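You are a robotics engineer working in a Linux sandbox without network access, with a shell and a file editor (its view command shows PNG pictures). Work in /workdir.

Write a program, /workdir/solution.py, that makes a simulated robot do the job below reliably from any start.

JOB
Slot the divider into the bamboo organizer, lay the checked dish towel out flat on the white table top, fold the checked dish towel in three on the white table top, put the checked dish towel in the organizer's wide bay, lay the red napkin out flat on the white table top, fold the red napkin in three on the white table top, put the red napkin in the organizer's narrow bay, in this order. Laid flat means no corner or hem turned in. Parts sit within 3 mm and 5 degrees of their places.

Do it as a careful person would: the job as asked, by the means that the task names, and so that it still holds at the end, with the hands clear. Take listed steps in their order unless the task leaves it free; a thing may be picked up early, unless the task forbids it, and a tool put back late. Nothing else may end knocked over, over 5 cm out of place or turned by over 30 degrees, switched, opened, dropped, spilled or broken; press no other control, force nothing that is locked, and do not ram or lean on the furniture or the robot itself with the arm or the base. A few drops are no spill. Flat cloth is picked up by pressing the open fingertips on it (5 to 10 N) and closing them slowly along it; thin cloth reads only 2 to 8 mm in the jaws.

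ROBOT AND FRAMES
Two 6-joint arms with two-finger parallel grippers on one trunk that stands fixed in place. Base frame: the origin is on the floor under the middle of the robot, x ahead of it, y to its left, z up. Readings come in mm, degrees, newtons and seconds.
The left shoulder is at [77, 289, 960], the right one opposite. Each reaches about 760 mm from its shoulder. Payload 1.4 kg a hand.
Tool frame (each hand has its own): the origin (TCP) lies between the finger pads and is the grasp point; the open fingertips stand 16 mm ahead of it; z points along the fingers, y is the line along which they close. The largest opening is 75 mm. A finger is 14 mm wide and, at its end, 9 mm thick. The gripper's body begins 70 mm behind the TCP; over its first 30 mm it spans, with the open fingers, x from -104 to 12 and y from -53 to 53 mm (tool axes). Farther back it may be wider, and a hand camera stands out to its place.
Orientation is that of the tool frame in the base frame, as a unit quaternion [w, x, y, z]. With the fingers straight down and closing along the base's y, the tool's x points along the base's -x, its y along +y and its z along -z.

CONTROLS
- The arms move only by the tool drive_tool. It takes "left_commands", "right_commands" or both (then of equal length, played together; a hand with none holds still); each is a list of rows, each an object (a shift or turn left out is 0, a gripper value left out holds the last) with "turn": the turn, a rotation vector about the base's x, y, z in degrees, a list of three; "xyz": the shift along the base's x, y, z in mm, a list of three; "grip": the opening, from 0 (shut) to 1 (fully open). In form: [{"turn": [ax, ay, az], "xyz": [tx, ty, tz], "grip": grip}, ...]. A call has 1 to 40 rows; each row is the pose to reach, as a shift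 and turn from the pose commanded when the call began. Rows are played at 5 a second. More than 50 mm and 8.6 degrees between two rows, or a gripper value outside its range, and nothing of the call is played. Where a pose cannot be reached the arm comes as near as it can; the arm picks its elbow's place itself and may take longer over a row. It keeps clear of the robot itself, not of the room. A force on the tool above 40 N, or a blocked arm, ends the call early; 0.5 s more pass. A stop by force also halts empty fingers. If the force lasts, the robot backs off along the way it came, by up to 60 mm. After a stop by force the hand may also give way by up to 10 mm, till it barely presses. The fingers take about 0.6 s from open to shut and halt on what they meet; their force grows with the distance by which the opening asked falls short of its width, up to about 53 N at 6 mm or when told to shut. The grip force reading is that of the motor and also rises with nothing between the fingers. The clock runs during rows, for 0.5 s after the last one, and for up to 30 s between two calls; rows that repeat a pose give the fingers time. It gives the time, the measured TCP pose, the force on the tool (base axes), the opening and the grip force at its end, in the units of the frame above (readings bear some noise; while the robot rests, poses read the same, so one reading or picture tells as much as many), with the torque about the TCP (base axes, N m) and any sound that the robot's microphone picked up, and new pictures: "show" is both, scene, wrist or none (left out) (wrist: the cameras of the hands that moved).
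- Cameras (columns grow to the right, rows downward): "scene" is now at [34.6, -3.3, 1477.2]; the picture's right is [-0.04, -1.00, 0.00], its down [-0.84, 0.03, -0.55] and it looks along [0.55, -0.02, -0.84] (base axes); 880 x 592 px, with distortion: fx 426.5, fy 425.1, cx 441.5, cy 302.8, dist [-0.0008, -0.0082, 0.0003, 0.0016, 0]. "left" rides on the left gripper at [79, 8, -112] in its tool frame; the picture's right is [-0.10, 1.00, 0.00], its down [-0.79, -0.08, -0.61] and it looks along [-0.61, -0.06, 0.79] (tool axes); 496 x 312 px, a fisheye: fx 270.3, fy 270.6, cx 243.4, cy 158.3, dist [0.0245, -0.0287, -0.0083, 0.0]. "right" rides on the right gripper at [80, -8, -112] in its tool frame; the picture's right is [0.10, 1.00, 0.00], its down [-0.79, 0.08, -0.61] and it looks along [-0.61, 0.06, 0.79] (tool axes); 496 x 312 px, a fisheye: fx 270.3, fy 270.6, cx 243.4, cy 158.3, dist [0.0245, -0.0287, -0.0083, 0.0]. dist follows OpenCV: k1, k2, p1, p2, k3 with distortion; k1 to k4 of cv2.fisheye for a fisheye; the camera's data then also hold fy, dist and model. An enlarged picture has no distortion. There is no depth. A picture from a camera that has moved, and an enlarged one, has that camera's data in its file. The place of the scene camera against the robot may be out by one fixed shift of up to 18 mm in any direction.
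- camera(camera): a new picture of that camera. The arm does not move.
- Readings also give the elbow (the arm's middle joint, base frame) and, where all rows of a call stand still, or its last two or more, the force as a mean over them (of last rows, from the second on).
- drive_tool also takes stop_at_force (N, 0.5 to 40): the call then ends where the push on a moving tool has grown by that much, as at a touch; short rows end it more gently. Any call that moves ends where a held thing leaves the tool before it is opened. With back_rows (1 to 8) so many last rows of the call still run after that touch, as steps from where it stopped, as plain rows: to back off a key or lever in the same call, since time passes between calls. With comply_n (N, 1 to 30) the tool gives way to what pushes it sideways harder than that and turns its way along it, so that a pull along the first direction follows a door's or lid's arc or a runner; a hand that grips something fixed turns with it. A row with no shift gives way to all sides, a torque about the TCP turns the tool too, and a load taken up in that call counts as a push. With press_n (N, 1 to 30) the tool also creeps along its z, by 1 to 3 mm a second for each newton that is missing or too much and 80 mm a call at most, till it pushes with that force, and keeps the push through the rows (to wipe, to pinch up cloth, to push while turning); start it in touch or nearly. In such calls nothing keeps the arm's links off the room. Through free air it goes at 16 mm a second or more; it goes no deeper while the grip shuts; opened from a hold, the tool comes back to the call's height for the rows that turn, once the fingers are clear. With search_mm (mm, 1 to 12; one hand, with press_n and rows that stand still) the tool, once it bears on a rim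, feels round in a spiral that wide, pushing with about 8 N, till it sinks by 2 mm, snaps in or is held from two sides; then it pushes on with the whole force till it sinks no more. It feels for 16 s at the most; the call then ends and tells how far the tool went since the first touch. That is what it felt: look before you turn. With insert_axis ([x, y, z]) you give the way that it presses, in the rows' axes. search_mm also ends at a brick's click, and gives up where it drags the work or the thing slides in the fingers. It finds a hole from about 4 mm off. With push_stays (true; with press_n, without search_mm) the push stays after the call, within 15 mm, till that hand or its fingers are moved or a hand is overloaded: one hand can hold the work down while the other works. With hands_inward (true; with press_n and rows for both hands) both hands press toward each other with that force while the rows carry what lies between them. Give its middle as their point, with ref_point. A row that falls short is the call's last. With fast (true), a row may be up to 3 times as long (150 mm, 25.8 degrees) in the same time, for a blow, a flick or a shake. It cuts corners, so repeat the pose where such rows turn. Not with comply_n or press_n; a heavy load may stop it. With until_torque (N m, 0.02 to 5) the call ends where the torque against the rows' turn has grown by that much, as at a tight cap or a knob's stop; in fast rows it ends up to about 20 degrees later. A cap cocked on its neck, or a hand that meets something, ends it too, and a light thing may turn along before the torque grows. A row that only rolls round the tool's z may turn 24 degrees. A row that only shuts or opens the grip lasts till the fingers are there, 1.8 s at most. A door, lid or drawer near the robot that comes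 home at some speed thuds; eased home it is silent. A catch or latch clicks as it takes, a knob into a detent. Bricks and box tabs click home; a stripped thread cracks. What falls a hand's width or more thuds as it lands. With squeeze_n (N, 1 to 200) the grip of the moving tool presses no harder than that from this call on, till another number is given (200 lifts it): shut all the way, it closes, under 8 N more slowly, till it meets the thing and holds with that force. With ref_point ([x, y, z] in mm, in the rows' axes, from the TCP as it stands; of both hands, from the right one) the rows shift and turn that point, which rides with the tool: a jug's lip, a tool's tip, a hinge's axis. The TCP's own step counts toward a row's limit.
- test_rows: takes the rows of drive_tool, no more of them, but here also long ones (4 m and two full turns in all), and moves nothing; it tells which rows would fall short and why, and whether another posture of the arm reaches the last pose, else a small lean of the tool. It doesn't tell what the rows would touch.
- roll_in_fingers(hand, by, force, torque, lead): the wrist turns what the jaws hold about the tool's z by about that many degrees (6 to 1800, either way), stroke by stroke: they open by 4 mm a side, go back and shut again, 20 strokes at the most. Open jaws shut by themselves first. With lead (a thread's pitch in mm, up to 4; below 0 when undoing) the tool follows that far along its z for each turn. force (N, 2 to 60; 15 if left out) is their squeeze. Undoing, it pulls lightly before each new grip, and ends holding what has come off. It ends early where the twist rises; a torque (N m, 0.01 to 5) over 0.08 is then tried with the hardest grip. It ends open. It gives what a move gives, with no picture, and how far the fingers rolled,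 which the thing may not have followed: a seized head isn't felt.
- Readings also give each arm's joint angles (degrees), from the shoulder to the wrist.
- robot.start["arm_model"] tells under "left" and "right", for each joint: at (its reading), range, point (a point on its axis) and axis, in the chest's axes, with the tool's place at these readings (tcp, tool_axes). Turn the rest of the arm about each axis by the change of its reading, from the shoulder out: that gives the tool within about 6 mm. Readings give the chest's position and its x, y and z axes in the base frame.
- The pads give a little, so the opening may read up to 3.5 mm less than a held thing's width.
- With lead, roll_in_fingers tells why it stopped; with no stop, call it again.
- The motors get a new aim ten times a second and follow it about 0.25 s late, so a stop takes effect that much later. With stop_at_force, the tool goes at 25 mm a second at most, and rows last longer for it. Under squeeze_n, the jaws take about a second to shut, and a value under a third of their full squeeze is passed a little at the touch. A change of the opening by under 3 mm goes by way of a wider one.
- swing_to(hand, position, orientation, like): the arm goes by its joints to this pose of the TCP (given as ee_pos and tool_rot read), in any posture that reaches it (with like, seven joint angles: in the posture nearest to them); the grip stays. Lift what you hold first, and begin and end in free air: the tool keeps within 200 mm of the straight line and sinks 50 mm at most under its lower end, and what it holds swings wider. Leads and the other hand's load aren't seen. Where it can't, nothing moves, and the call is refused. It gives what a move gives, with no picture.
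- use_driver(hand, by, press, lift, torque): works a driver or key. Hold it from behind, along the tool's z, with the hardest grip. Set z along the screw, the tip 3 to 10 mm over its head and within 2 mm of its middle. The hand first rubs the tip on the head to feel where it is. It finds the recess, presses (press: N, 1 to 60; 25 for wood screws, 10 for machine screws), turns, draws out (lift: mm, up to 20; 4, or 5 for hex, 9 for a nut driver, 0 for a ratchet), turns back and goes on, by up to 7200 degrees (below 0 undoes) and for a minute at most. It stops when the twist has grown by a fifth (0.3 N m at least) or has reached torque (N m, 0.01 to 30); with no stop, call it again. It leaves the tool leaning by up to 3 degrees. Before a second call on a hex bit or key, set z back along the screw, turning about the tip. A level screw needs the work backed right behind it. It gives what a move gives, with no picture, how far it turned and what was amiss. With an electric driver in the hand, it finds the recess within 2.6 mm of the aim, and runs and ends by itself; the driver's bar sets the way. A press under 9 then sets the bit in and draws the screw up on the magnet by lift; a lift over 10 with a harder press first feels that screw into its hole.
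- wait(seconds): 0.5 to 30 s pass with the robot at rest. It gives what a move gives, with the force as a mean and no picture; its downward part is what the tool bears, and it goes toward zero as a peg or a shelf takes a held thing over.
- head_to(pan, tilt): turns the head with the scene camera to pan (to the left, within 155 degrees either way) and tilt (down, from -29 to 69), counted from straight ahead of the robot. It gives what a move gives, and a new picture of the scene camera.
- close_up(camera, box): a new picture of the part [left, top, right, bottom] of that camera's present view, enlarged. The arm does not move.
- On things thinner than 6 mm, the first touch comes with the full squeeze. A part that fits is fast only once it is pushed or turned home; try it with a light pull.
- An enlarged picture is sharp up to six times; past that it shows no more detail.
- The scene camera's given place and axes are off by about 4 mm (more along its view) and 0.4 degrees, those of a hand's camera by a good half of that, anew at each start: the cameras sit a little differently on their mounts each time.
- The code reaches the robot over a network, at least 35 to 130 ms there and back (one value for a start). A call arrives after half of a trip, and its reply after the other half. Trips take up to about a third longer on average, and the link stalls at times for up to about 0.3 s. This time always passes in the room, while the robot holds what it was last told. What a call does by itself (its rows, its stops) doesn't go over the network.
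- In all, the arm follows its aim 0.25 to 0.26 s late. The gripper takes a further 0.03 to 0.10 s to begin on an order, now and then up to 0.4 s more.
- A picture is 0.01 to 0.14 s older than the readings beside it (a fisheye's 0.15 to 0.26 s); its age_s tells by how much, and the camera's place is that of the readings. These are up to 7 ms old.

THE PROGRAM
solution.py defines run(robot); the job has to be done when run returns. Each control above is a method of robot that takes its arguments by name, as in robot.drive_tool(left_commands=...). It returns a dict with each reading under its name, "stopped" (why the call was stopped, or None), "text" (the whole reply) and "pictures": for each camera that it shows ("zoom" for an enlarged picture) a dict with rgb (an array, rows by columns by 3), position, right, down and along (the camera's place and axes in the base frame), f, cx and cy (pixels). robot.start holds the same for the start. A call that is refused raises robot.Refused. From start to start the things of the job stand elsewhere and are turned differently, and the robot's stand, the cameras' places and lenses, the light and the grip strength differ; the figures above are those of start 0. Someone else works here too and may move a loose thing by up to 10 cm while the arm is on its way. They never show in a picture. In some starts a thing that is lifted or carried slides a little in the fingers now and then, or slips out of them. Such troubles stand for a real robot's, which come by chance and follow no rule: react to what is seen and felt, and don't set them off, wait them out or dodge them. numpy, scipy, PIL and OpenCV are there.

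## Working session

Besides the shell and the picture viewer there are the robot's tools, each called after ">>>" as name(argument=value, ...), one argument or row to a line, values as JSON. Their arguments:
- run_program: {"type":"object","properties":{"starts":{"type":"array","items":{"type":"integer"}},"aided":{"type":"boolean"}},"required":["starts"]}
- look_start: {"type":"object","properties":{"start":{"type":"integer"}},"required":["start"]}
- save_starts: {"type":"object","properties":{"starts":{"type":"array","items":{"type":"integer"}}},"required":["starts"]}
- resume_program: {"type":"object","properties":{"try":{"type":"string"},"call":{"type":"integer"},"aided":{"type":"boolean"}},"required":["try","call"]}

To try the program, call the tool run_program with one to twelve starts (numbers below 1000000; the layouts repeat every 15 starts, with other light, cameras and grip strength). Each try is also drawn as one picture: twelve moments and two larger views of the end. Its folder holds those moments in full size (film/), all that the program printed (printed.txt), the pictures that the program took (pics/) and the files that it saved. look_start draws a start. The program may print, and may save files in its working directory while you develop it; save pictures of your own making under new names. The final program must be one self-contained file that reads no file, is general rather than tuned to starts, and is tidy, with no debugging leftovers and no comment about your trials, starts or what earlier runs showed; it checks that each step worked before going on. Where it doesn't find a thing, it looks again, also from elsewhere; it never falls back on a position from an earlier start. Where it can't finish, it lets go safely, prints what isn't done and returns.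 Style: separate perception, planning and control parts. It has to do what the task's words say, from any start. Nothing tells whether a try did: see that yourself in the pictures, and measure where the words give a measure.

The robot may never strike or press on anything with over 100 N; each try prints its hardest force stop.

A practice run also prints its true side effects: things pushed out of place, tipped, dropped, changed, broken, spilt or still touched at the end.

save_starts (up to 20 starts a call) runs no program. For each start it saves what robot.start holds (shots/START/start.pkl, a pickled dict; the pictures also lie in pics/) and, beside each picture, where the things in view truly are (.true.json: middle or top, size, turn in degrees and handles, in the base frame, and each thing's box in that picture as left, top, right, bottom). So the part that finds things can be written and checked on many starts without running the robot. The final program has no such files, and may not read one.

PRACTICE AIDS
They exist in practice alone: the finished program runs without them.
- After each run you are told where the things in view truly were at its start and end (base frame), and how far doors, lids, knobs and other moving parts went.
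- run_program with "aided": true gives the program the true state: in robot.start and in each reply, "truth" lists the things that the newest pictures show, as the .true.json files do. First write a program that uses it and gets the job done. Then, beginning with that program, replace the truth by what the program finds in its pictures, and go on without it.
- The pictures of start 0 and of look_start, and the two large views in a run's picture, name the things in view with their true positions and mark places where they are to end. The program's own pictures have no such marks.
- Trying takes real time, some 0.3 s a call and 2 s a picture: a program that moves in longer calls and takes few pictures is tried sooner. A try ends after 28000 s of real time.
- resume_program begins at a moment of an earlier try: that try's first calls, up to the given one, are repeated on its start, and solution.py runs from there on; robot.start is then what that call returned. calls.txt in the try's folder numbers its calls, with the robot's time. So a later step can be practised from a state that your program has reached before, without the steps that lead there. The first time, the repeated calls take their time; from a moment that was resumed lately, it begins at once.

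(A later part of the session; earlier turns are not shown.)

```bash
cd /workdir; cat src/a_base.py src/b_see.py
```

```text
"""Slot the divider into the organizer, then flatten, fold in three and stow the towel and the napkin.

Parts: geometry, the arm model, perception, planning, control, and the job that ties them together.
Lengths are in mm, angles in degrees, forces in newtons, all in the base frame.
"""
import re
from collections import Counter
from contextlib import suppress
from dataclasses import dataclass
from itertools import combinations, permutations, product, takewhile

import cv2
import numpy as np
from scipy import ndimage, optimize
from scipy.spatial.transform import Rotation

SIDE = {"left": 1.0, "right": -1.0}
OTHER = {"left": "right", "right": "left"}
UP = np.array([0.0, 0.0, 1.0])


class Setback(Exception):
    """A step did not work; the caller may look again and retry."""


# ---------------------------------------------------------------------------------------------
# Geometry
# ---------------------------------------------------------------------------------------------

def norm(v):
    return np.linalg.norm(v, axis=-1)


def unit(v):
    v = np.asarray(v, float)
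    return v / np.maximum(norm(v), 1e-9)[..., None]


def heading(angle):
    """The level unit vector (x, y) with this bearing."""
    return np.array([np.cos(np.radians(angle)), np.sin(np.radians(angle))])


def bearing(v):
    return np.degrees(np.arctan2(v[1], v[0]))


def wrap(angle, period=360.0):
    return (angle + period / 2) % period - period / 2


def leftward(v):
    return np.array([-v[1], v[0]])


def at_height(xy, z):
    return np.array([xy[0], xy[1], z], float)


def turn(axis, angle):
    return Rotation.from_rotvec(unit(axis) * angle, degrees=True).as_matrix()


def turn_between(start, end):
    """The rotation vector that takes one orientation to another."""
    return Rotation.from_matrix(end @ start.T).as_rotvec(degrees=True)


# ---------------------------------------------------------------------------------------------
# Arm model
# ---------------------------------------------------------------------------------------------

FINGER_REACH = 16.0
FULL_OPENING = 75.0
FOOT = {hand: np.array([60.0, 300.0 * side, 960.0]) for hand, side in SIDE.items()}
SHOULDER_OFFSET, UPPER_ARM, FOREARM, FOREARM_KINK, WRIST_LINK = 20.0, 264.0, 252.3, 13.8, 74.1
STAND_FRONT, STAND_TOP = 172.0, 850.0
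WRIST_TO_TCP = np.array([44.0, 0.0, 166.3])
JOINT_LOW = np.array([-148.0, -88.0, 28.0, -88.0, 2.0, -118.0])
JOINT_HIGH = np.array([173.0, 118.0, 175.0, 84.0, 178.0, 118.0])
# Balls (x, y, z, radius in the tool frame) that cover the fingers, the gripper and its camera.
HAND_BALLS = np.array([
    [0, 0, 0, 18], [-8, 0, -32, 32], [-20, 25, -78, 36], [-20, -25, -78, 36], [-72, 22, -85, 36],
    [-72, -22, -85, 36], [-50, 22, -52, 29], [-50, -22, -52, 29], [-44, 0, -128, 38], [35, 0, -105, 18],
    [82, 0, -114, 22]], float)
# A finger's outline: height over the tip, reach toward the tool's -x, thickness.
FINGER_OUTLINE = np.array([[0, 7, 4], [10, 15, 6], [20, 23, 8], [30, 32, 12], [40, 41, 16], [48, 49, 20],
                           [55, 60, 23], [62, 77, 26], [68, 100, 28]], float)


@dataclass
class Pose:
    """A hand's fingertip point and tool orientation."""
    tip: np.ndarray
    rot: np.ndarray

    @property
    def tcp(self):
        return self.tip - FINGER_REACH * self.rot[:, 2]

    def shifted(self, shift):
        return Pose(self.tip + shift, self.rot)

    def turned(self, axis, angle):
        return Pose(self.tip, turn(axis, angle) @ self.rot)

    def toward(self, other, share):
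        part = Rotation.from_rotvec(turn_between(self.rot, other.rot) * share, degrees=True)
        return Pose(self.tip + (other.tip - self.tip) * share, part.as_matrix() @ self.rot)


def pointing(yaw=0.0, pitch=0.0, roll=0.0):
    """Fingers down, facing `yaw`; `pitch` swings them that way and `roll` to its left."""
    facing = Rotation.from_euler("ZXY", [yaw, roll, -pitch], degrees=True)
    return facing.as_matrix() @ np.diag([-1.0, 1.0, -1.0])


def azimuth(hand, point):
    return bearing(np.asarray(point)[:2] - FOOT[hand][:2])


def posture(hand, pose):
    """Joint angles and link points for a pose, or None where the arm is too short."""
    wrist = pose.tcp - pose.rot @ WRIST_TO_TCP
    swing = azimuth(hand, wrist)
    out, across = at_height(heading(swing), 0), at_height(heading(swing + 90), 0)
    fingers = pose.rot[:, 2]
    dip = np.arctan2(fingers @ out, fingers[2]) % (2 * np.pi)
    along = np.sin(dip) * out + np.cos(dip) * UP
    front = np.sin(dip) * UP - np.cos(dip) * out
    shoulder, knuckle = FOOT[hand] + SHOULDER_OFFSET * out, wrist - WRIST_LINK * along
    span = knuckle - shoulder
    cosine = (span @ span - UPPER_ARM ** 2 - FOREARM ** 2) / (2 * UPPER_ARM * FOREARM)
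    if abs(cosine) > 1:
        return None
    bend = np.arccos(cosine)
    lift = np.arctan2(span @ out, span[2]) - np.arctan2(FOREARM * np.sin(bend), UPPER_ARM + FOREARM * cosine)
    elbow = shoulder + UPPER_ARM * (np.sin(lift) * out + np.cos(lift) * UP)
    angles = np.degrees([0, lift, bend, dip - lift - bend, np.arccos(np.clip(fingers @ across, -1, 1)),
                         np.arctan2(pose.rot[:, 1] @ front, -pose.rot[:, 0] @ front)])
    angles += [-SIDE[hand] * swing, 0, FOREARM_KINK, -FOREARM_KINK, 0, 0]
    over = np.cos(lift + bend) * -out + np.sin(lift + bend) * UP
    return angles, (shoulder, elbow, elbow + 55 * over, knuckle, wrist, front)


def joint_room(hand, pose):
    """Degrees left to the nearest joint limit; negative where the pose is out of reach."""
    found = posture(hand, pose)
    return -99.0 if found is None else min((found[0] - JOINT_LOW).min(), (JOINT_HIGH - found[0]).min())


def stand_room(pose):
    """How far the hand's camera keeps from the crossbar of the robot's stand."""
    x, _, z = pose.tcp + pose.rot @ HAND_BALLS[-1, :3]
    return max(x - STAND_FRONT, z - STAND_TOP) - HAND_BALLS[-1, 3]


def within_reach(hand, pose, room=3.0):
    """The pose with the fingers leant just as far as the stand and the arm's length need."""
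    for _ in range(30):
        if stand_room(pose) > 3:
            break
        pose = pose.turned([0, 1, 0], 1.0)
    axis = at_height(heading(azimuth(hand, pose.tip) - 90), 0)
    for lean in np.arange(0.0, 80.0, 1.5):
        leant = pose.turned(axis, lean)
        if joint_room(hand, leant) >= room:
            return leant
    return pose


def hand_balls(pose):
    return np.c_[pose.tcp + HAND_BALLS[:, :3] @ pose.rot.T, HAND_BALLS[:, 3]]


def hand_points(pose, opening):
    """Points on the outline of the fingers and on the camera's underside."""
    points = [[x, way * (opening / 2 + thickness), -height] for height, reach, thickness in FINGER_OUTLINE
              for x in (7, -reach / 2, -reach) for way in (-1, 1)]
    points += [[x, y, z] for x, z in ((82, -122), (99, -139)) for y in (-22, 22)]
    return pose.tip + np.array(points) @ pose.rot.T


def arm_balls(hand, pose):
    """Balls (x, y, z, radius) that cover the whole arm."""
    found = posture(hand, pose)
    if found is None:
        return hand_balls(pose)
    shoulder, elbow, crest, knuckle, wrist, front = found[1]
    links = [(shoulder, elbow, 52, 6), (crest, knuckle, 46, 6), (wrist, wrist + 72 * front, 36, 3)]
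    balls = [np.c_[np.linspace(a, b, count), np.full(count, radius)] for a, b, radius, count in links]
    return np.vstack(balls + [hand_balls(pose)])


def gap_between(first, second):
    """The least distance between two sets of balls."""
    return (norm(first[:, None, :3] - second[None, :, :3]) - first[:, None, 3] - second[None, :, 3]).min()


def arm_gap(poses):
    return gap_between(*(arm_balls(hand, poses[hand]) for hand in SIDE))


class ArmErrors:
    """How a hand's true pose, in the frame that the scene camera measures in, differs from its reading.

    The model is an offset for each joint, a shift of the whole arm and a shift of the hand.
    """
    SPREAD = np.array([0.5, 0.15, 0.15, 3.0, 2.5, 4.0, 10.0, 10.0, 10.0, 0.4, 0.4, 0.4])

    def __init__(self, hand):
        self.hand = hand
        self.values = np.zeros(len(self.SPREAD))
        self.trim = np.zeros(3)
        self.camera = np.zeros(3)

    def effects(self, pose):
        """The shift and turn of the fingertips for a unit of each model value."""
        shoulder, elbow, _, knuckle, wrist, front = posture(self.hand, within_reach(self.hand, pose, -20))[1]
        across = at_height(heading(azimuth(self.hand, wrist) + 90), 0)
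        joints = [(FOOT[self.hand], UP), (shoulder, across), (elbow, across), (knuckle, across),
                  (wrist, front), (wrist, pose.rot[:, 2])]
        turning = [np.r_[np.radians(np.cross(axis, pose.tip - point)), axis] for point, axis in joints]
        return np.c_[np.transpose(turning), np.eye(6, 3), np.eye(6, 3) @ pose.rot]

    def shift_arm(self, shift):
        self.values[6:9] += shift

    def correct(self, pose, sign=1.0):
        """The true pose for a reading; with sign -1, the reading for a true pose."""
        error = self.effects(pose) @ self.values + np.r_[self.trim, 0, 0, 0]
        return displaced(pose, sign * error)


def displaced(pose, error):
    return Pose(pose.tip + error[:3], Rotation.from_rotvec(error[3:], degrees=True).as_matrix() @ pose.rot)


# ---------------------------------------------------------------------------------------------
# The things of the job
# ---------------------------------------------------------------------------------------------

ORGANIZER_SIZE = np.array([314.0, 298.0, 45.0])
ORGANIZER_WALL, ORGANIZER_FLOOR, SLOT_OFFSET = 7.0, 5.0, 23.0
RIM = ORGANIZER_SIZE[2] - ORGANIZER_FLOOR
DIVIDER_SIZE = np.array([298.0, 8.0, 52.0])
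REST_SIZE = np.array([140.0, 44.0, 22.0])
REST_FLOOR = 6.0
TABLE_HEIGHT, TABLE_FACE = 740.0, 18.5
HAND_SIGHT_BIAS = 1.2
PLEAT_DEPTH = 23.0


@dataclass(frozen=True)
class Cloth:
    """`crease` is how far from a short hem the upper crease of the fold runs."""
    name: str
    length: float
    width: float
    crease: float
    checked: bool
    wide_bay: bool


TOWEL = Cloth("checked dish towel", 382.0, 262.0, 135.0, True, True)
NAPKIN = Cloth("red napkin", 243.0, 243.0, 81.0, False, False)


@dataclass
class Box:
    centre: np.ndarray
    rot: np.ndarray
    size: np.ndarray

    SIGNS = np.array([[i, j, k] for i in (-1, 1) for j in (-1, 1) for k in (-1, 1)])
    EDGES = np.array([(a, b) for a, b in combinations(range(8), 2) if a ^ b in (1, 2, 4)])

    @classmethod
    def standing(cls, xy, foot, yaw, size):
        return cls(at_height(xy, foot + size[2] / 2), turn(UP, yaw), size)

    @property
    def yaw(self):
        return bearing(self.rot[:, 0])

    @property
    def foot(self):
        return self.centre[2] - self.size[2] / 2

    def point(self, local):
        return self.centre + np.asarray(local, float) @ self.rot.T

    def moved(self, shift, pitch=0.0, yaw=0.0):
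        """The box shifted along its own axes and turned about them."""
        return Box(self.point(shift), self.rot @ turn([0, 1, 0], pitch) @ turn(UP, yaw), self.size)

    def offset(self, other):
        """Where another box's middle lies along this box's axes."""
        return (other.centre - self.centre) @ self.rot

    def corners(self):
        return self.point(self.SIGNS * self.size / 2)

    def distance(self, points):
        return norm(np.maximum(np.abs((points - self.centre) @ self.rot) - self.size / 2, 0))

    def outside(self, origin, rays):
        """The angle (radians) by which each ray from the origin passes outside the box's silhouette."""
        corners = unit(self.corners() - origin)
        planes = unit(np.cross(corners[self.EDGES[:, 0]], corners[self.EDGES[:, 1]]))
        sides = planes @ corners.T
        planes = np.vstack([planes[sides.max(1) < 1e-7], -planes[sides.min(1) > -1e-7]])
        return (rays @ planes.T).max(1)


# ---------------------------------------------------------------------------------------------
# Perception
# ---------------------------------------------------------------------------------------------

class Picture:
    """A camera's picture with its optics, and its colours measured against the white table."""

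    def __init__(self, data):
        self.origin = np.array(data["position"], float)
        self.axes = np.array([data["right"], data["down"], data["along"]], float)
        self.focal = data["f"]
        self.matrix = np.array([[data["f"], 0, data["cx"]], [0, data.get("fy", data["f"]), data["cy"]], [0, 0, 1.0]])
        self.distortion = np.array(data.get("dist", np.zeros(5)), float)
        self.lens = cv2.fisheye if data.get("model") == "fisheye" else cv2
        self.rgb = cv2.GaussianBlur(np.asarray(data["rgb"], np.float32), (0, 0), 0.8)
        logs = np.log(self.rgb + 4)
        blue = logs[..., 2][self.rgb.max(2) < 250]
        low, high = np.percentile(blue, [85, 97])
        logs -= np.median(logs[(logs[..., 2] >= low) & (logs[..., 2] <= high)], axis=0)
        self.warm, self.red, self.light = logs[..., 0] - logs[..., 2], logs[..., 0] - logs[..., 1], logs.mean(2)

    def remount(self, read, true, slip):
        """Put a hand's camera where it is with the hand at `true` rather than at `read`, and slipped on its mount."""
        change = true.rot @ read.rot.T
        self.origin = true.tip + change @ (self.origin - read.tip) + true.rot @ slip
        self.axes = self.axes @ change.T
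        return self

    def project(self, points):
        local = ((np.reshape(points, (-1, 3)) - self.origin) @ self.axes.T)
        local[:, 2] = np.maximum(local[:, 2], 1e-3)
        pixels = self.lens.projectPoints(local[:, None], np.zeros(3), np.zeros(3), self.matrix, self.distortion)[0]
        return pixels.reshape(np.shape(points)[:-1] + (2,))

    def rays(self, pixels):
        flat = self.lens.undistortPoints(np.array(pixels, float).reshape(-1, 1, 2), self.matrix, self.distortion)[:, 0]
        return unit(np.c_[flat, np.ones(len(flat))] @ self.axes)

    @staticmethod
    def sample(layer, pixels):
        return ndimage.map_coordinates(layer, [pixels[..., 1], pixels[..., 0]], order=1, cval=np.nan)

    def wood(self):
        return (self.warm > 0.45) & (self.red < 0.62 * self.warm) & (self.light > -1.9)


class TopView:
    """A picture redrawn as seen from above on a level plane: rows run along x, columns along y."""

    def __init__(self, picture, low, high, level, step=1.0):
        self.low, self.step = np.floor(np.asarray(low, float)[:2]), step
        xs, ys = (np.arange(self.low[i], high[i], step) for i in (0, 1))
        self.points = np.dstack(np.meshgrid(xs, ys, indexing="ij") + (np.full((len(xs), len(ys)), level),))
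        pixels = picture.project(self.points)
        layers = [picture.sample(layer, pixels) for layer in (picture.warm, picture.red, picture.light)]
        self.seen = np.isfinite(layers[0])
        self.warm, self.red, self.light = (np.nan_to_num(layer).astype(np.float32) for layer in layers)
        self.wood = (self.warm > 0.45) & (self.red < 0.62 * self.warm) & (self.light > -1.9)
< truncated lines 374-525 >
...+ ORGANIZER_FLOOR + DIVIDER_SIZE[2]
    view = TopView(picture, organizer.centre - 150, organizer.centre + 150, top)
    slopes = (ndimage.gaussian_filter(view.light, 1.0, order=order) for order in ((0, 1), (1, 0)))
    edges = cv2.Canny(*((1000 * slope).astype(np.int16) for slope in slopes), 10, 20, L2gradient=True)
    lines = cv2.HoughLinesP(edges, 1, np.pi / 360, 100, minLineLength=180, maxLineGap=25)
    ends = [] if lines is None else view.low + lines.reshape(-1, 2, 2)[..., ::-1]
    places = [Box.standing((a + b) / 2, top - DIVIDER_SIZE[2], wrap(bearing(b - a), 180), DIVIDER_SIZE) for a, b in ends]
    return [place.moved([place.offset(organizer)[0], aside, 0]) for place, aside in product(places, (-4, 4))
            if abs(wrap(place.yaw - organizer.yaw, 90)) > 3]


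def fit_held_divider(hand_picture, scene_picture, guess, organizer):
    """Where the divider hangs over the organizer: the hand's camera tells how far aside and askew, the scene camera how far ahead."""
    def seen_from_hand(values):
        rot = Rotation.from_rotvec(values[3:], degrees=True).as_matrix()
        return [Box(guess.centre + values[:3] + rot @ (organizer.centre - guess.centre), rot @ organizer.rot, organizer.size), guess]

    values, agreeing = fit_boxes(hand_picture, seen_from_hand, np.zeros(6), [3, 3, 6, 1, 1, 1], 15)
    if agreeing > 200:
        guess = guess.moved([0, -values[:3] @ guess.rot[:, 1] - HAND_SIGHT_BIAS, 0], yaw=-values[5])
    values, _ = fit_boxes(scene_picture, lambda v: [guess.moved([v[0], v[1], 0], yaw=v[2]), organizer], np.zeros(3), [8, 0.3, 0.25], 25)
    divider = guess.moved([values[0], values[1], 0], yaw=values[2])
    rays = wood_edge_rays(scene_picture)
    own = rays[organizer.outside(scene_picture.origin, rays) > 0.003]
    log('held', agreeing, values, np.sum(np.abs(divider.outside(scene_picture.origin, own)) < 0.0015), len(own))  # dev
    if np.sum(np.abs(divider.outside(scene_picture.origin, own)) < 0.0025) < 20:
        raise Setback("the divider is not seen in the hand")
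    return divider


def camera_slip(picture, pose):
    """How far (tool axes) a hand's camera sits from its given place, judged by where it sees the shut fingertips."""
    steps = np.arange(-12.0, 12.01, 0.25)

    def brightening(start, way):
        points = pose.tip + (np.array(start, float) + steps[:, None] * way) @ pose.rot.T
        return np.gradient(ndimage.gaussian_filter1d(picture.sample(picture.light, picture.project(points)), 2))

    slopes = [brightening([7, 0, back], [0, 1, 0]) for back in (-6, -9, -12)]
    aside = np.median([steps[np.argmin(slope)] + steps[np.argmax(slope)] for slope in slopes]) / 2
    slip = -np.array([0, aside, steps[np.argmax(brightening([7, aside, 0], UP))]])
    sight = unit((pose.tip - picture.origin) @ pose.rot)
    return slip - (slip @ sight) * sight


def fit_arm_errors(errors, views, organizer):
    """Set an arm's error model from (read pose, picture) views of the organizer."""
    sights = []
    for pose, picture in views:
        rays = wood_edge_rays(picture)
        near = np.abs(organizer.outside(picture.origin, rays)) < 0.2
        sights.append((pose, errors.effects(pose), (picture.origin - pose.tip) @ pose.rot, rays[near] @ pose.rot))

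    def misses(values):
        angles = []
        for pose, effects, origin, rays in sights:
            true = displaced(pose, effects @ values)
            angles.append(organizer.outside(true.tip + true.rot @ origin, rays @ true.rot.T))
        return np.degrees(np.concatenate(angles))

    def agreement(values, scale):
        return np.sum(np.exp(-(misses(values) / scale) ** 2))

    ideal = np.zeros(len(errors.SPREAD))
    twists = [np.r_[0, 0, 0, wrist, np.zeros(6)] for wrist in product(np.arange(-7.5, 8.0, 2.5), repeat=3)]
    fits = [robust_fit(misses, ideal, errors.SPREAD, (1.5, 0.6, 0.3), start)
            for start in [ideal] + sorted(twists, key=lambda values: -agreement(values, 1.5))[:4]]
    values = max(fits, key=lambda fit: agreement(fit, 0.4))
    if agreement(values, 0.4) < 250:
        raise Setback(f"the {errors.hand} hand's camera does not see enough of the organizer")
    errors.values = values


@dataclass
class Corner:
    point: np.ndarray
    outward: np.ndarray
    flaw: float


def resampled(line):
    """A closed outline, lightly smoothed, with a point every mm."""
    line = ndimage.gaussian_filter1d(line.astype(float), 1.0, axis=0, mode="wrap")
    run = np.r_[0, np.cumsum(norm(np.roll(line, -1, 0) - line))]
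    marks = np.arange(0, run[-1], 1.0)
    return np.c_[tuple(np.interp(marks, run, np.r_[line[:, i], line[0, i]]) for i in (0, 1))]


def find_corners(line, reach=30):
    """Places where two straight stretches of the outline meet at about a right angle."""
    before, after = unit(np.roll(line, 20, 0) - line), unit(np.roll(line, -20, 0) - line)
    convex = after[:, 0] * before[:, 1] - after[:, 1] * before[:, 0] > 0
    bend = np.where(convex, 180 - np.degrees(np.arccos(np.clip(np.sum(before * after, 1), -1, 1))), 0)
    corners = []
    for i in np.nonzero((bend > 45) & (bend == ndimage.maximum_filter1d(bend, 31, mode="wrap")))[0]:
        middles, edges, wobble = [], [], 0.0
        for way in (-1, 1):
            stretch = line[(i + way * np.arange(5, reach)) % len(line)]
            middles.append(stretch.mean(0))
            along = np.linalg.svd(stretch - middles[-1], full_matrices=False)[2][0]
            edges.append(along * np.sign(along @ (stretch[-1] - stretch[0])))
            wobble += np.std((stretch - middles[-1]) @ leftward(along))
        angle = np.degrees(np.arccos(np.clip(edges[0] @ edges[1], -1, 1)))
        if not 40 < angle < 135:
            continue
        point = middles[0] + edges[0] * np.linalg.solve(np.c_[edges[0], -edges[1]], middles[1] - middles[0])[0]
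        blunt = norm(line - point).min()
        flaw = abs(angle - 90) / 12 + wobble / 1.2 + max(blunt - 2, 0) / 2.5
        corners.append(Corner(point if blunt < 5 else line[i], -unit(edges[0] + edges[1]), flaw))
    return corners


@dataclass
class Sheet:
    """A rectangle on the table: `depth` long away from the robot (`ahead`), `span` long to the left (`across`)."""
    centre: np.ndarray
    yaw: float
    depth: float
    span: float

    SIGNS = ((-1, -1), (1, -1), (1, 1), (-1, 1))

    @classmethod
    def along(cls, line):
        """The rectangle that an outline follows for the most part."""
        centre, _, yaw = least_rectangle(line)
        yaw = wrap(yaw, 90)
        for _ in range(3):
            axes = np.array([heading(yaw), heading(yaw + 90)])
            local = (line - centre) @ axes.T
            half = np.percentile(np.abs(local), 90, axis=0)
            offsets, slopes, weights = np.zeros((2, 2)), [], []
            for axis, (end, sign) in product((0, 1), enumerate((-1, 1))):
                side = local[(sign * local[:, axis] > 0) & (np.abs(local[:, 1 - axis]) < 0.75 * half[1 - axis])]
                slope, offsets[axis, end] = np.polyfit(side[:, 1 - axis], side[:, axis], 1) if len(side) > 9 else (0, 0)
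                slopes.append(slope if axis else -slope)
                weights.append(half[1 - axis] ** 2)
            centre = centre + offsets.mean(1) @ axes
            yaw += np.degrees(np.average(slopes, weights=weights))
        return cls(centre, yaw, *(offsets[:, 1] - offsets[:, 0]))

    @property
    def ahead(self):
        return heading(self.yaw)

    @property
    def across(self):
        return heading(self.yaw + 90)

    def point(self, ahead, across):
        return self.centre + ahead * self.ahead + across * self.across

    def corners(self):
        return np.array([self.point(ahead * self.depth / 2, across * self.span / 2) for ahead, across in self.SIGNS])

    def beyond(self, points):
        """How far each point lies outside the rectangle; negative inside."""
        local = (points - self.centre) @ np.c_[self.ahead, self.across]
        return (np.abs(local) - [self.depth / 2, self.span / 2]).max(-1)


def signed_depth(line, point):
    """How far inside a closed line a point lies; negative outside."""
    return cv2.pointPolygonTest(np.asarray(line, np.float32), tuple(map(float, point[:2])), True)


class Sighting:
    """A cloth as the scene camera sees it."""

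    def __init__(self, cloth, view, line):
        self.cloth, self.view = cloth, view
        self.line = resampled(line)
        self.cover = area(self.line) / (cloth.length * cloth.width)
        self.middle = self.line.mean(0)
        self.sheet = Sheet.along(self.line)
        self.corners = find_corners(self.line)

    def depth(self, point):
        return signed_depth(self.line, point)

    def inset(self, point, inward, depth):
        """The place on the line through `point` that lies this deep inside the outline."""
        places = point + np.arange(-25.0, 45.0)[:, None] * inward
        return next((place for place in places if self.depth(place) >= depth), point + depth * inward)

    def corner_toward(self, way):
        """The corner that best stands for the cloth's own corner in this direction; else the outline's tip there."""
        tip = self.line[np.argmax(self.line @ way)]
        choice = [corner for corner in self.corners if corner.outward @ way > 0.35] + [Corner(tip, way, 5.0)]
        return max(choice, key=lambda corner: corner.point @ way + 40 * corner.outward @ way - 25 * corner.flaw)

    def turned(self):
        """By how much a fairly spread cloth is turned from lying with its long hems across."""
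        sheet = self.sheet
        lengthwise = self.cloth.length > self.cloth.width and sheet.depth > sheet.span + 40
        return (sheet.yaw - lengthwise * np.copysign(90, sheet.yaw)) * (self.cover > 0.5)

    def own_corners(self):
        """The cloth's four corners, in the sheet's order; None where one is missing or blunt."""
        sharp = [corner.point for corner in self.corners if corner.flaw < 3.5]
        found = [min(sharp, key=lambda point: norm(point - place), default=np.zeros(2)) for place in self.sheet.corners()]
        return np.array(found) if norm(found - self.sheet.corners()).max() < 25 else None

    def slack(self):
        """By how many mm the cloth falls short of lying flat: a hump, a pleat or a turned hem shortens it."""
        corners = self.own_corners()
        if corners is None:
            return np.inf
        sizes = np.array([self.cloth.width, self.cloth.length])
        short = np.r_[np.tile(sizes, 2) - norm(np.roll(corners, -1, 0) - corners), sizes - [self.sheet.depth, self.sheet.span]]
        return max(short.max(), max(abs(signed_depth(corners, point)) for point in self.line[::3]) - 2)

    def fold_error(self):
        """By how many mm the outline differs from that of the cloth folded in three."""
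        strip = Sheet(self.sheet.centre, self.sheet.yaw, self.cloth.width + 4, self.cloth.length / 3 + 2)
        return max(abs(self.sheet.span - strip.span), abs(self.sheet.depth - strip.depth), strip.beyond(self.line).max())


def misplacement(sighting, bay):
    """The shift that takes a strip off the walls of its bay, which the camera sees over the near one; None if it lies well."""
    local = (sighting.line - bay.centre) @ np.c_[bay.ahead, bay.across]
    (near, right), (far, left) = np.percentile(local, [2, 98], axis=0)
    half, shift = sighting.cloth.width / 2, np.zeros(2)
    if far > bay.depth / 2 + 4 and near > 26 - bay.depth / 2:
        shift[0] = 20 - bay.depth / 2 - near
    elif near < 20 - bay.depth / 2 and far < 2 * half - bay.depth / 2 - 6:
        shift[0] = half - far
    if left > bay.span / 2 + 4 or right < -bay.span / 2 - 16:
        shift[1] = -(left + right) / 2
    log('in bay', near + bay.depth / 2, bay.depth / 2 - far, bay.span / 2 - left, right + bay.span / 2, shift)  # dev
    return shift[0] * bay.ahead + shift[1] * bay.across if shift.any() else None


def hidden_by_fingers(points, origin, pose, opening):
    """Which points the hand's own fingers hide from its camera."""
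    eye, local = (origin - pose.tip) @ pose.rot, (points - pose.tip) @ pose.rot
    share = (eye[0] - 4) / np.maximum(eye[0] - local[..., 0], 1e-3)
    crossing = eye + (local - eye) * share[..., None]
    height, aside = -crossing[..., 2], np.abs(crossing[..., 1])
    return (height > 55) | ((height > -4) & (aside < opening / 2 + 9 + 0.6 * height))


def match_views(sighting, picture, pose, opening, level, reach=18):
    """By how much the hand's camera sees the cloth round the fingertips shifted, and how well it matches."""
    spot, half = pose.tip[:2], 60 if sighting.cloth.checked else 100
    close = TopView(picture, np.floor(spot) - half, np.floor(spot) + half + 0.5, level)
    foreign = close.morph(close.wood | ((close.light < -1.1) & (close.dye(sighting.cloth) < 0.3)), cv2.MORPH_DILATE, 3)
    usable = close.seen & ~foreign & ~hidden_by_fingers(close.points, picture.origin, pose, opening)
    weight = (usable * np.exp(-norm(close.points[..., :2] - spot) ** 2 / (half ** 2 / 2))).astype(np.float32)
    weight /= max(weight.sum(), 1e-6)
    patch = cv2.GaussianBlur(close.dye(sighting.cloth), (0, 0), 1.5)
    patch -= np.sum(weight * patch)
    first = np.round(close.low - sighting.view.low).astype(int) - reach
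    size = 2 * (half + reach) + 1
    known = cv2.warpAffine(cv2.GaussianBlur(sighting.view.dye(sighting.cloth), (0, 0), 1.5),
                           np.array([[1.0, 0, -first[1]], [0, 1.0, -first[0]]]), (size, size))
    mean, square, joint = (cv2.matchTemplate(a, b, cv2.TM_CCORR)
                             for a, b in ((known, weight), (known ** 2, weight), (known, weight * patch)))
    likeness = joint / np.sqrt((square - mean ** 2 + 1e-3) * (np.sum(weight * patch ** 2) + 1e-3))
    shifts = reach - np.dstack(np.mgrid[:2 * reach + 1, :2 * reach + 1])
    best = np.unravel_index(np.argmax(likeness - 0.06 * (norm(shifts) / reach) ** 2), likeness.shape)
    return shifts[best].astype(float), float(likeness[best])


def pleat_flaws(sighting, picture, spot, level):
    """What a hand's camera sees amiss beside its pinch at one end of the crease, in mm.

    Gives how much more than one plain pleat the flap to the left has lost, and how far the hem bulges.
    """
    cloth, outward = sighting.cloth, np.sign(spot[0] - sighting.sheet.centre[0])
    view = TopView(picture, spot - [60, 125], spot + [60, cloth.crease + 15], level + 1)
    beyond, across = outward * (view.points[:, :1, 0] - spot[0]), view.points[0, :, 1] - spot[1]
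    mask = view.cloth_mask(cloth)
    covered = across[(mask & (np.abs(beyond + 10) < 12)).mean(0) > 0.08]
    flap, hem = covered.max(initial=0), np.where(mask, beyond, -60).max(0)
    sides = [(across > low) & (across < high) for low, high in ((16, np.clip(flap - 18, 26, 90)), (-100, -16))]
    bulge = max(np.ptp(hem[side] - np.polyval(np.polyfit(across[side], hem[side], 1), across[side])) for side in sides)
    return cloth.crease - PLEAT_DEPTH - flap, bulge
```

```bash
cd /workdir; sed -n 130,295p src/b_see.py
```

```text
        self.low, self.step = np.floor(np.asarray(low, float)[:2]), step
        xs, ys = (np.arange(self.low[i], high[i], step) for i in (0, 1))
        self.points = np.dstack(np.meshgrid(xs, ys, indexing="ij") + (np.full((len(xs), len(ys)), level),))
        pixels = picture.project(self.points)
        layers = [picture.sample(layer, pixels) for layer in (picture.warm, picture.red, picture.light)]
        self.seen = np.isfinite(layers[0])
        self.warm, self.red, self.light = (np.nan_to_num(layer).astype(np.float32) for layer in layers)
        self.wood = (self.warm > 0.45) & (self.red < 0.62 * self.warm) & (self.light > -1.9)

    def disc(self, radius):
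        size = 2 * int(round(radius / self.step)) + 1
        return cv2.getStructuringElement(cv2.MORPH_ELLIPSE, (size, size))

    def morph(self, mask, operation, radius):
        pad = int(radius / self.step) + 2
        done = cv2.morphologyEx(np.pad(mask, pad).astype(np.uint8), operation, self.disc(radius))
        return done[pad:-pad, pad:-pad] > 0

    def outlines(self, mask, least_area):
        """Counter-clockwise outlines of the mask's patches, the largest first."""
        found = cv2.findContours(mask.astype(np.uint8), cv2.RETR_EXTERNAL, cv2.CHAIN_APPROX_NONE)[0]
        lines = [self.low + self.step * contour[:, 0, ::-1] for contour in found]
        lines = [line if area(line) > 0 else line[::-1] for line in lines if abs(area(line)) >= least_area]
        return sorted(lines, key=area, reverse=True)

    def dye(self, cloth):
        """From 0 to 1, how strongly each cell shows the cloth's colour."""
        return np.clip(-self.warm / 0.6 if cloth.checked else (self.red - 0.55 * np.clip(self.warm, 0, 0.9)) / 0.5, 0, 1)

    def cloth_mask(self, cloth):
        dye = self.dye(cloth)
        if not cloth.checked:
            return self.morph(self.morph(dye > 0.5, cv2.MORPH_CLOSE, 4 + self.step), cv2.MORPH_OPEN, 1)
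        blue = self.morph((dye > 0.75) & (self.light < -0.5), cv2.MORPH_OPEN, 1)
        hem_line = cv2.morphologyEx(self.light + self.warm, cv2.MORPH_BLACKHAT, self.disc(2)) > 0.2
        hem_line &= ~self.morph(self.morph(self.warm > 0.35, cv2.MORPH_OPEN, 2), cv2.MORPH_DILATE, 9)
        tinged = (hem_line | ((dye > 0.22) & (self.light < -0.2))) & self.morph(blue, cv2.MORPH_DILATE, 23)
        return self.morph(self.morph(tinged, cv2.MORPH_CLOSE, 13), cv2.MORPH_OPEN, 1)


def area(line):
    return 0.5 * np.sum(line[:, 0] * np.roll(line[:, 1], -1) - line[:, 1] * np.roll(line[:, 0], -1))


def least_rectangle(points):
    """Centre, side lengths (the longer first) and bearing of the longer side."""
    centre, sides, angle = cv2.minAreaRect(np.asarray(points, np.float32))
    return np.array(centre), np.sort(sides)[::-1], wrap(angle + (0 if sides[0] >= sides[1] else 90), 180)


def robust_fit(misses, guess, spread, scales, start=None):
    """The values near `guess` that make most of `misses(values)` small."""
    guess = np.asarray(guess, float)
    values = guess if start is None else start
    for scale in scales:
        def cost(trial):
            miss = misses(trial) / scale
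            return np.r_[0.5 * np.sign(miss) * np.sqrt(np.log1p(miss ** 2)), (trial - guess) / spread]
        values = optimize.least_squares(cost, values, x_scale=spread, xtol=1e-4, ftol=1e-4, max_nfev=30).x
    return values


def wood_patches(view, eye, least_radius, apart_from=None):
    """Centre, sides and bearing of each wooden patch that lies wholly in the view, the largest first."""
    wood = ndimage.binary_fill_holes(view.wood)
    if apart_from:
        wood &= apart_from.outside(eye, unit(view.points.reshape(-1, 3) - eye)).reshape(wood.shape) > 0.006
    lines = view.outlines(view.morph(wood, cv2.MORPH_OPEN, least_radius), 3000)
    patches = [least_rectangle(line) for line in lines if line[:, 1].max() < view.points[0, -1, 1] - view.step]
    return [(centre - 0.03 * (centre - eye[:2]), sides, yaw) for centre, sides, yaw in patches]


def wood_edge_rays(picture):
    """Rays through the edges where wood stands against the white table."""
    wood = picture.wood()
    found = cv2.findContours(wood.astype(np.uint8), cv2.RETR_LIST, cv2.CHAIN_APPROX_NONE)[0]
    cells = np.vstack([np.zeros((1, 2), int)] + [contour[::3, 0] for contour in found if len(contour) > 30])
    slope = np.gradient(cv2.GaussianBlur(wood.astype(np.float32), (0, 0), 2.5))
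    outward = -unit(np.c_[slope[1][cells[:, 1], cells[:, 0]], slope[0][cells[:, 1], cells[:, 0]]])
    steps = np.linspace(-4, 4, 17)
    across = cells[:, None] + outward[:, None] * steps[:, None]
    blue, warm, light = (picture.sample(layer, across) for layer in (picture.rgb[..., 2], picture.warm, picture.light))
    clear = np.isfinite(blue).all(1) & (np.abs(warm[:, -1]) < 0.3) & (light[:, -1] > -1.0) & (blue[:, -1] > 1.5 * blue[:, 0])
    clear[0] = False
    rise = np.clip(np.diff(blue[clear]), 0, None) ** 3
    offset = rise @ (steps[1:] + steps[:-1]) / 2 / rise.sum(1)
    return picture.rays(cells[clear] + outward[clear] * offset[:, None]) if clear.any() else np.zeros((0, 3))


def shade_edge_rays(picture, box):
    """Rays through the edges within wood that run like the box's silhouette, with the lighter side inward."""
    down, right = (ndimage.gaussian_filter(picture.light, 1.2, order=order) for order in ((1, 0), (0, 1)))
    edges = cv2.Canny(*((1000 * slope).astype(np.int16) for slope in (right, down)), 7, 12, L2gradient=True)
    rows, columns = np.nonzero((edges > 0) & ndimage.binary_erosion(picture.wood(), iterations=3))
    cells, lighter = np.c_[columns, rows][::3], unit(np.c_[right[rows, columns], down[rows, columns]])[::3]
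    if not len(cells):
        return np.zeros((0, 3))
    rays = picture.rays(cells)
    inward = box.outside(picture.origin, rays) - box.outside(picture.origin, picture.rays(cells + lighter))
    return rays[inward * picture.focal > 0.75]


def fit_boxes(picture, boxes_for, guess, spread, gate, against_wood=False):
    """Fit boxes to the wood's outline; gives the values and the length of outline (mm) that agrees.

    Only edges within `gate` mm of the first guess's silhouette count.
    """
    rays = wood_edge_rays(picture)
    if against_wood:
        rays = np.vstack([rays, shade_edge_rays(picture, boxes_for(guess)[0])])
    distance = norm(boxes_for(guess)[0].centre - picture.origin)

    def misses(values):
        return distance * np.min([box.outside(picture.origin, rays) for box in boxes_for(values)], axis=0)

    rays = rays[np.abs(misses(guess)) < gate]
    if len(rays) < 20:
        return np.asarray(guess, float), 0.0
    values = robust_fit(misses, guess, np.asarray(spread, float), (gate / 3, 2.0, 0.7))
    return values, np.sum(np.abs(misses(values)) < 1.5) * 3 * distance / picture.focal


def front_edge(view):
    """The x of the table's front edge, which the camera sees with the board's face below it."""
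    profile = np.median(view.light[:, np.abs(view.points[0, :, 1]) < 300], axis=1)
    last_dark = np.nonzero(profile[:int(200 / view.step)] < -0.45)[0]
    if not len(last_dark):
        raise Setback("the table's front edge is not in view")
    return view.points[last_dark[-1], 0, 0] + TABLE_FACE


def slot_side(picture, organizer):
    """1 or -1: to which side of the organizer's middle the slot's ribs stand on its far wall."""
    def ribbing(side):
        across, height = np.meshgrid(side * SLOT_OFFSET + np.arange(-16.0, 16.0), np.arange(-8.0, 16.0, 2))
        wall = np.full(across.shape, ORGANIZER_SIZE[0] / 2 - ORGANIZER_WALL - 5)
        light = picture.sample(picture.light, picture.project(organizer.point(np.dstack([wall, across, height]))))
        return np.nanmean(np.abs(np.diff(np.nanmean(light, axis=0))))
    return max((1, -1), key=ribbing)


def divider_in_rest(values, level):
    """The divider and its rest for their place, their yaw and how far the rest is off the divider's middle."""
    x, y, yaw, slid = values
    return [Box.standing([x, y], level + REST_FLOOR, yaw, DIVIDER_SIZE),
            Box.standing([x, y] + heading(yaw) * slid, level, yaw, REST_SIZE)]


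def fit_divider(picture, guess, gate):
    """The upright divider near a guess, also against wood; gives its box and the length of outline that agrees."""
    def boxes_for(values):
        return [guess.moved(values[:3], *values[3:])]

    values, agreeing = fit_boxes(picture, boxes_for, np.zeros(5), [8, 1.0, 0.2, 0.1, 0.4], gate, against_wood=True)
    return boxes_for(values)[0], agreeing


def standing_places(picture, organizer):
    """Where the divider may stand askew in the organizer, judged by the long, straight edges within it."""
    top = organizer.foot + ORGANIZER_FLOOR + DIVIDER_SIZE[2]
    view = TopView(picture, organizer.centre - 150, organizer.centre + 150, top)
    slopes = (ndimage.gaussian_filter(view.light, 1.0, order=order) for order in ((0, 1), (1, 0)))
    edges = cv2.Canny(*((1000 * slope).astype(np.int16) for slope in slopes), 10, 20, L2gradient=True)
    lines = cv2.HoughLinesP(edges, 1, np.pi / 360, 100, minLineLength=180, maxLineGap=25)
    ends = [] if lines is None else view.low + lines.reshape(-1, 2, 2)[..., ::-1]
    places = [Box.standing((a + b) / 2, top - DIVIDER_SIZE[2], wrap(bearing(b - a), 180), DIVIDER_SIZE) for a, b in ends]
```

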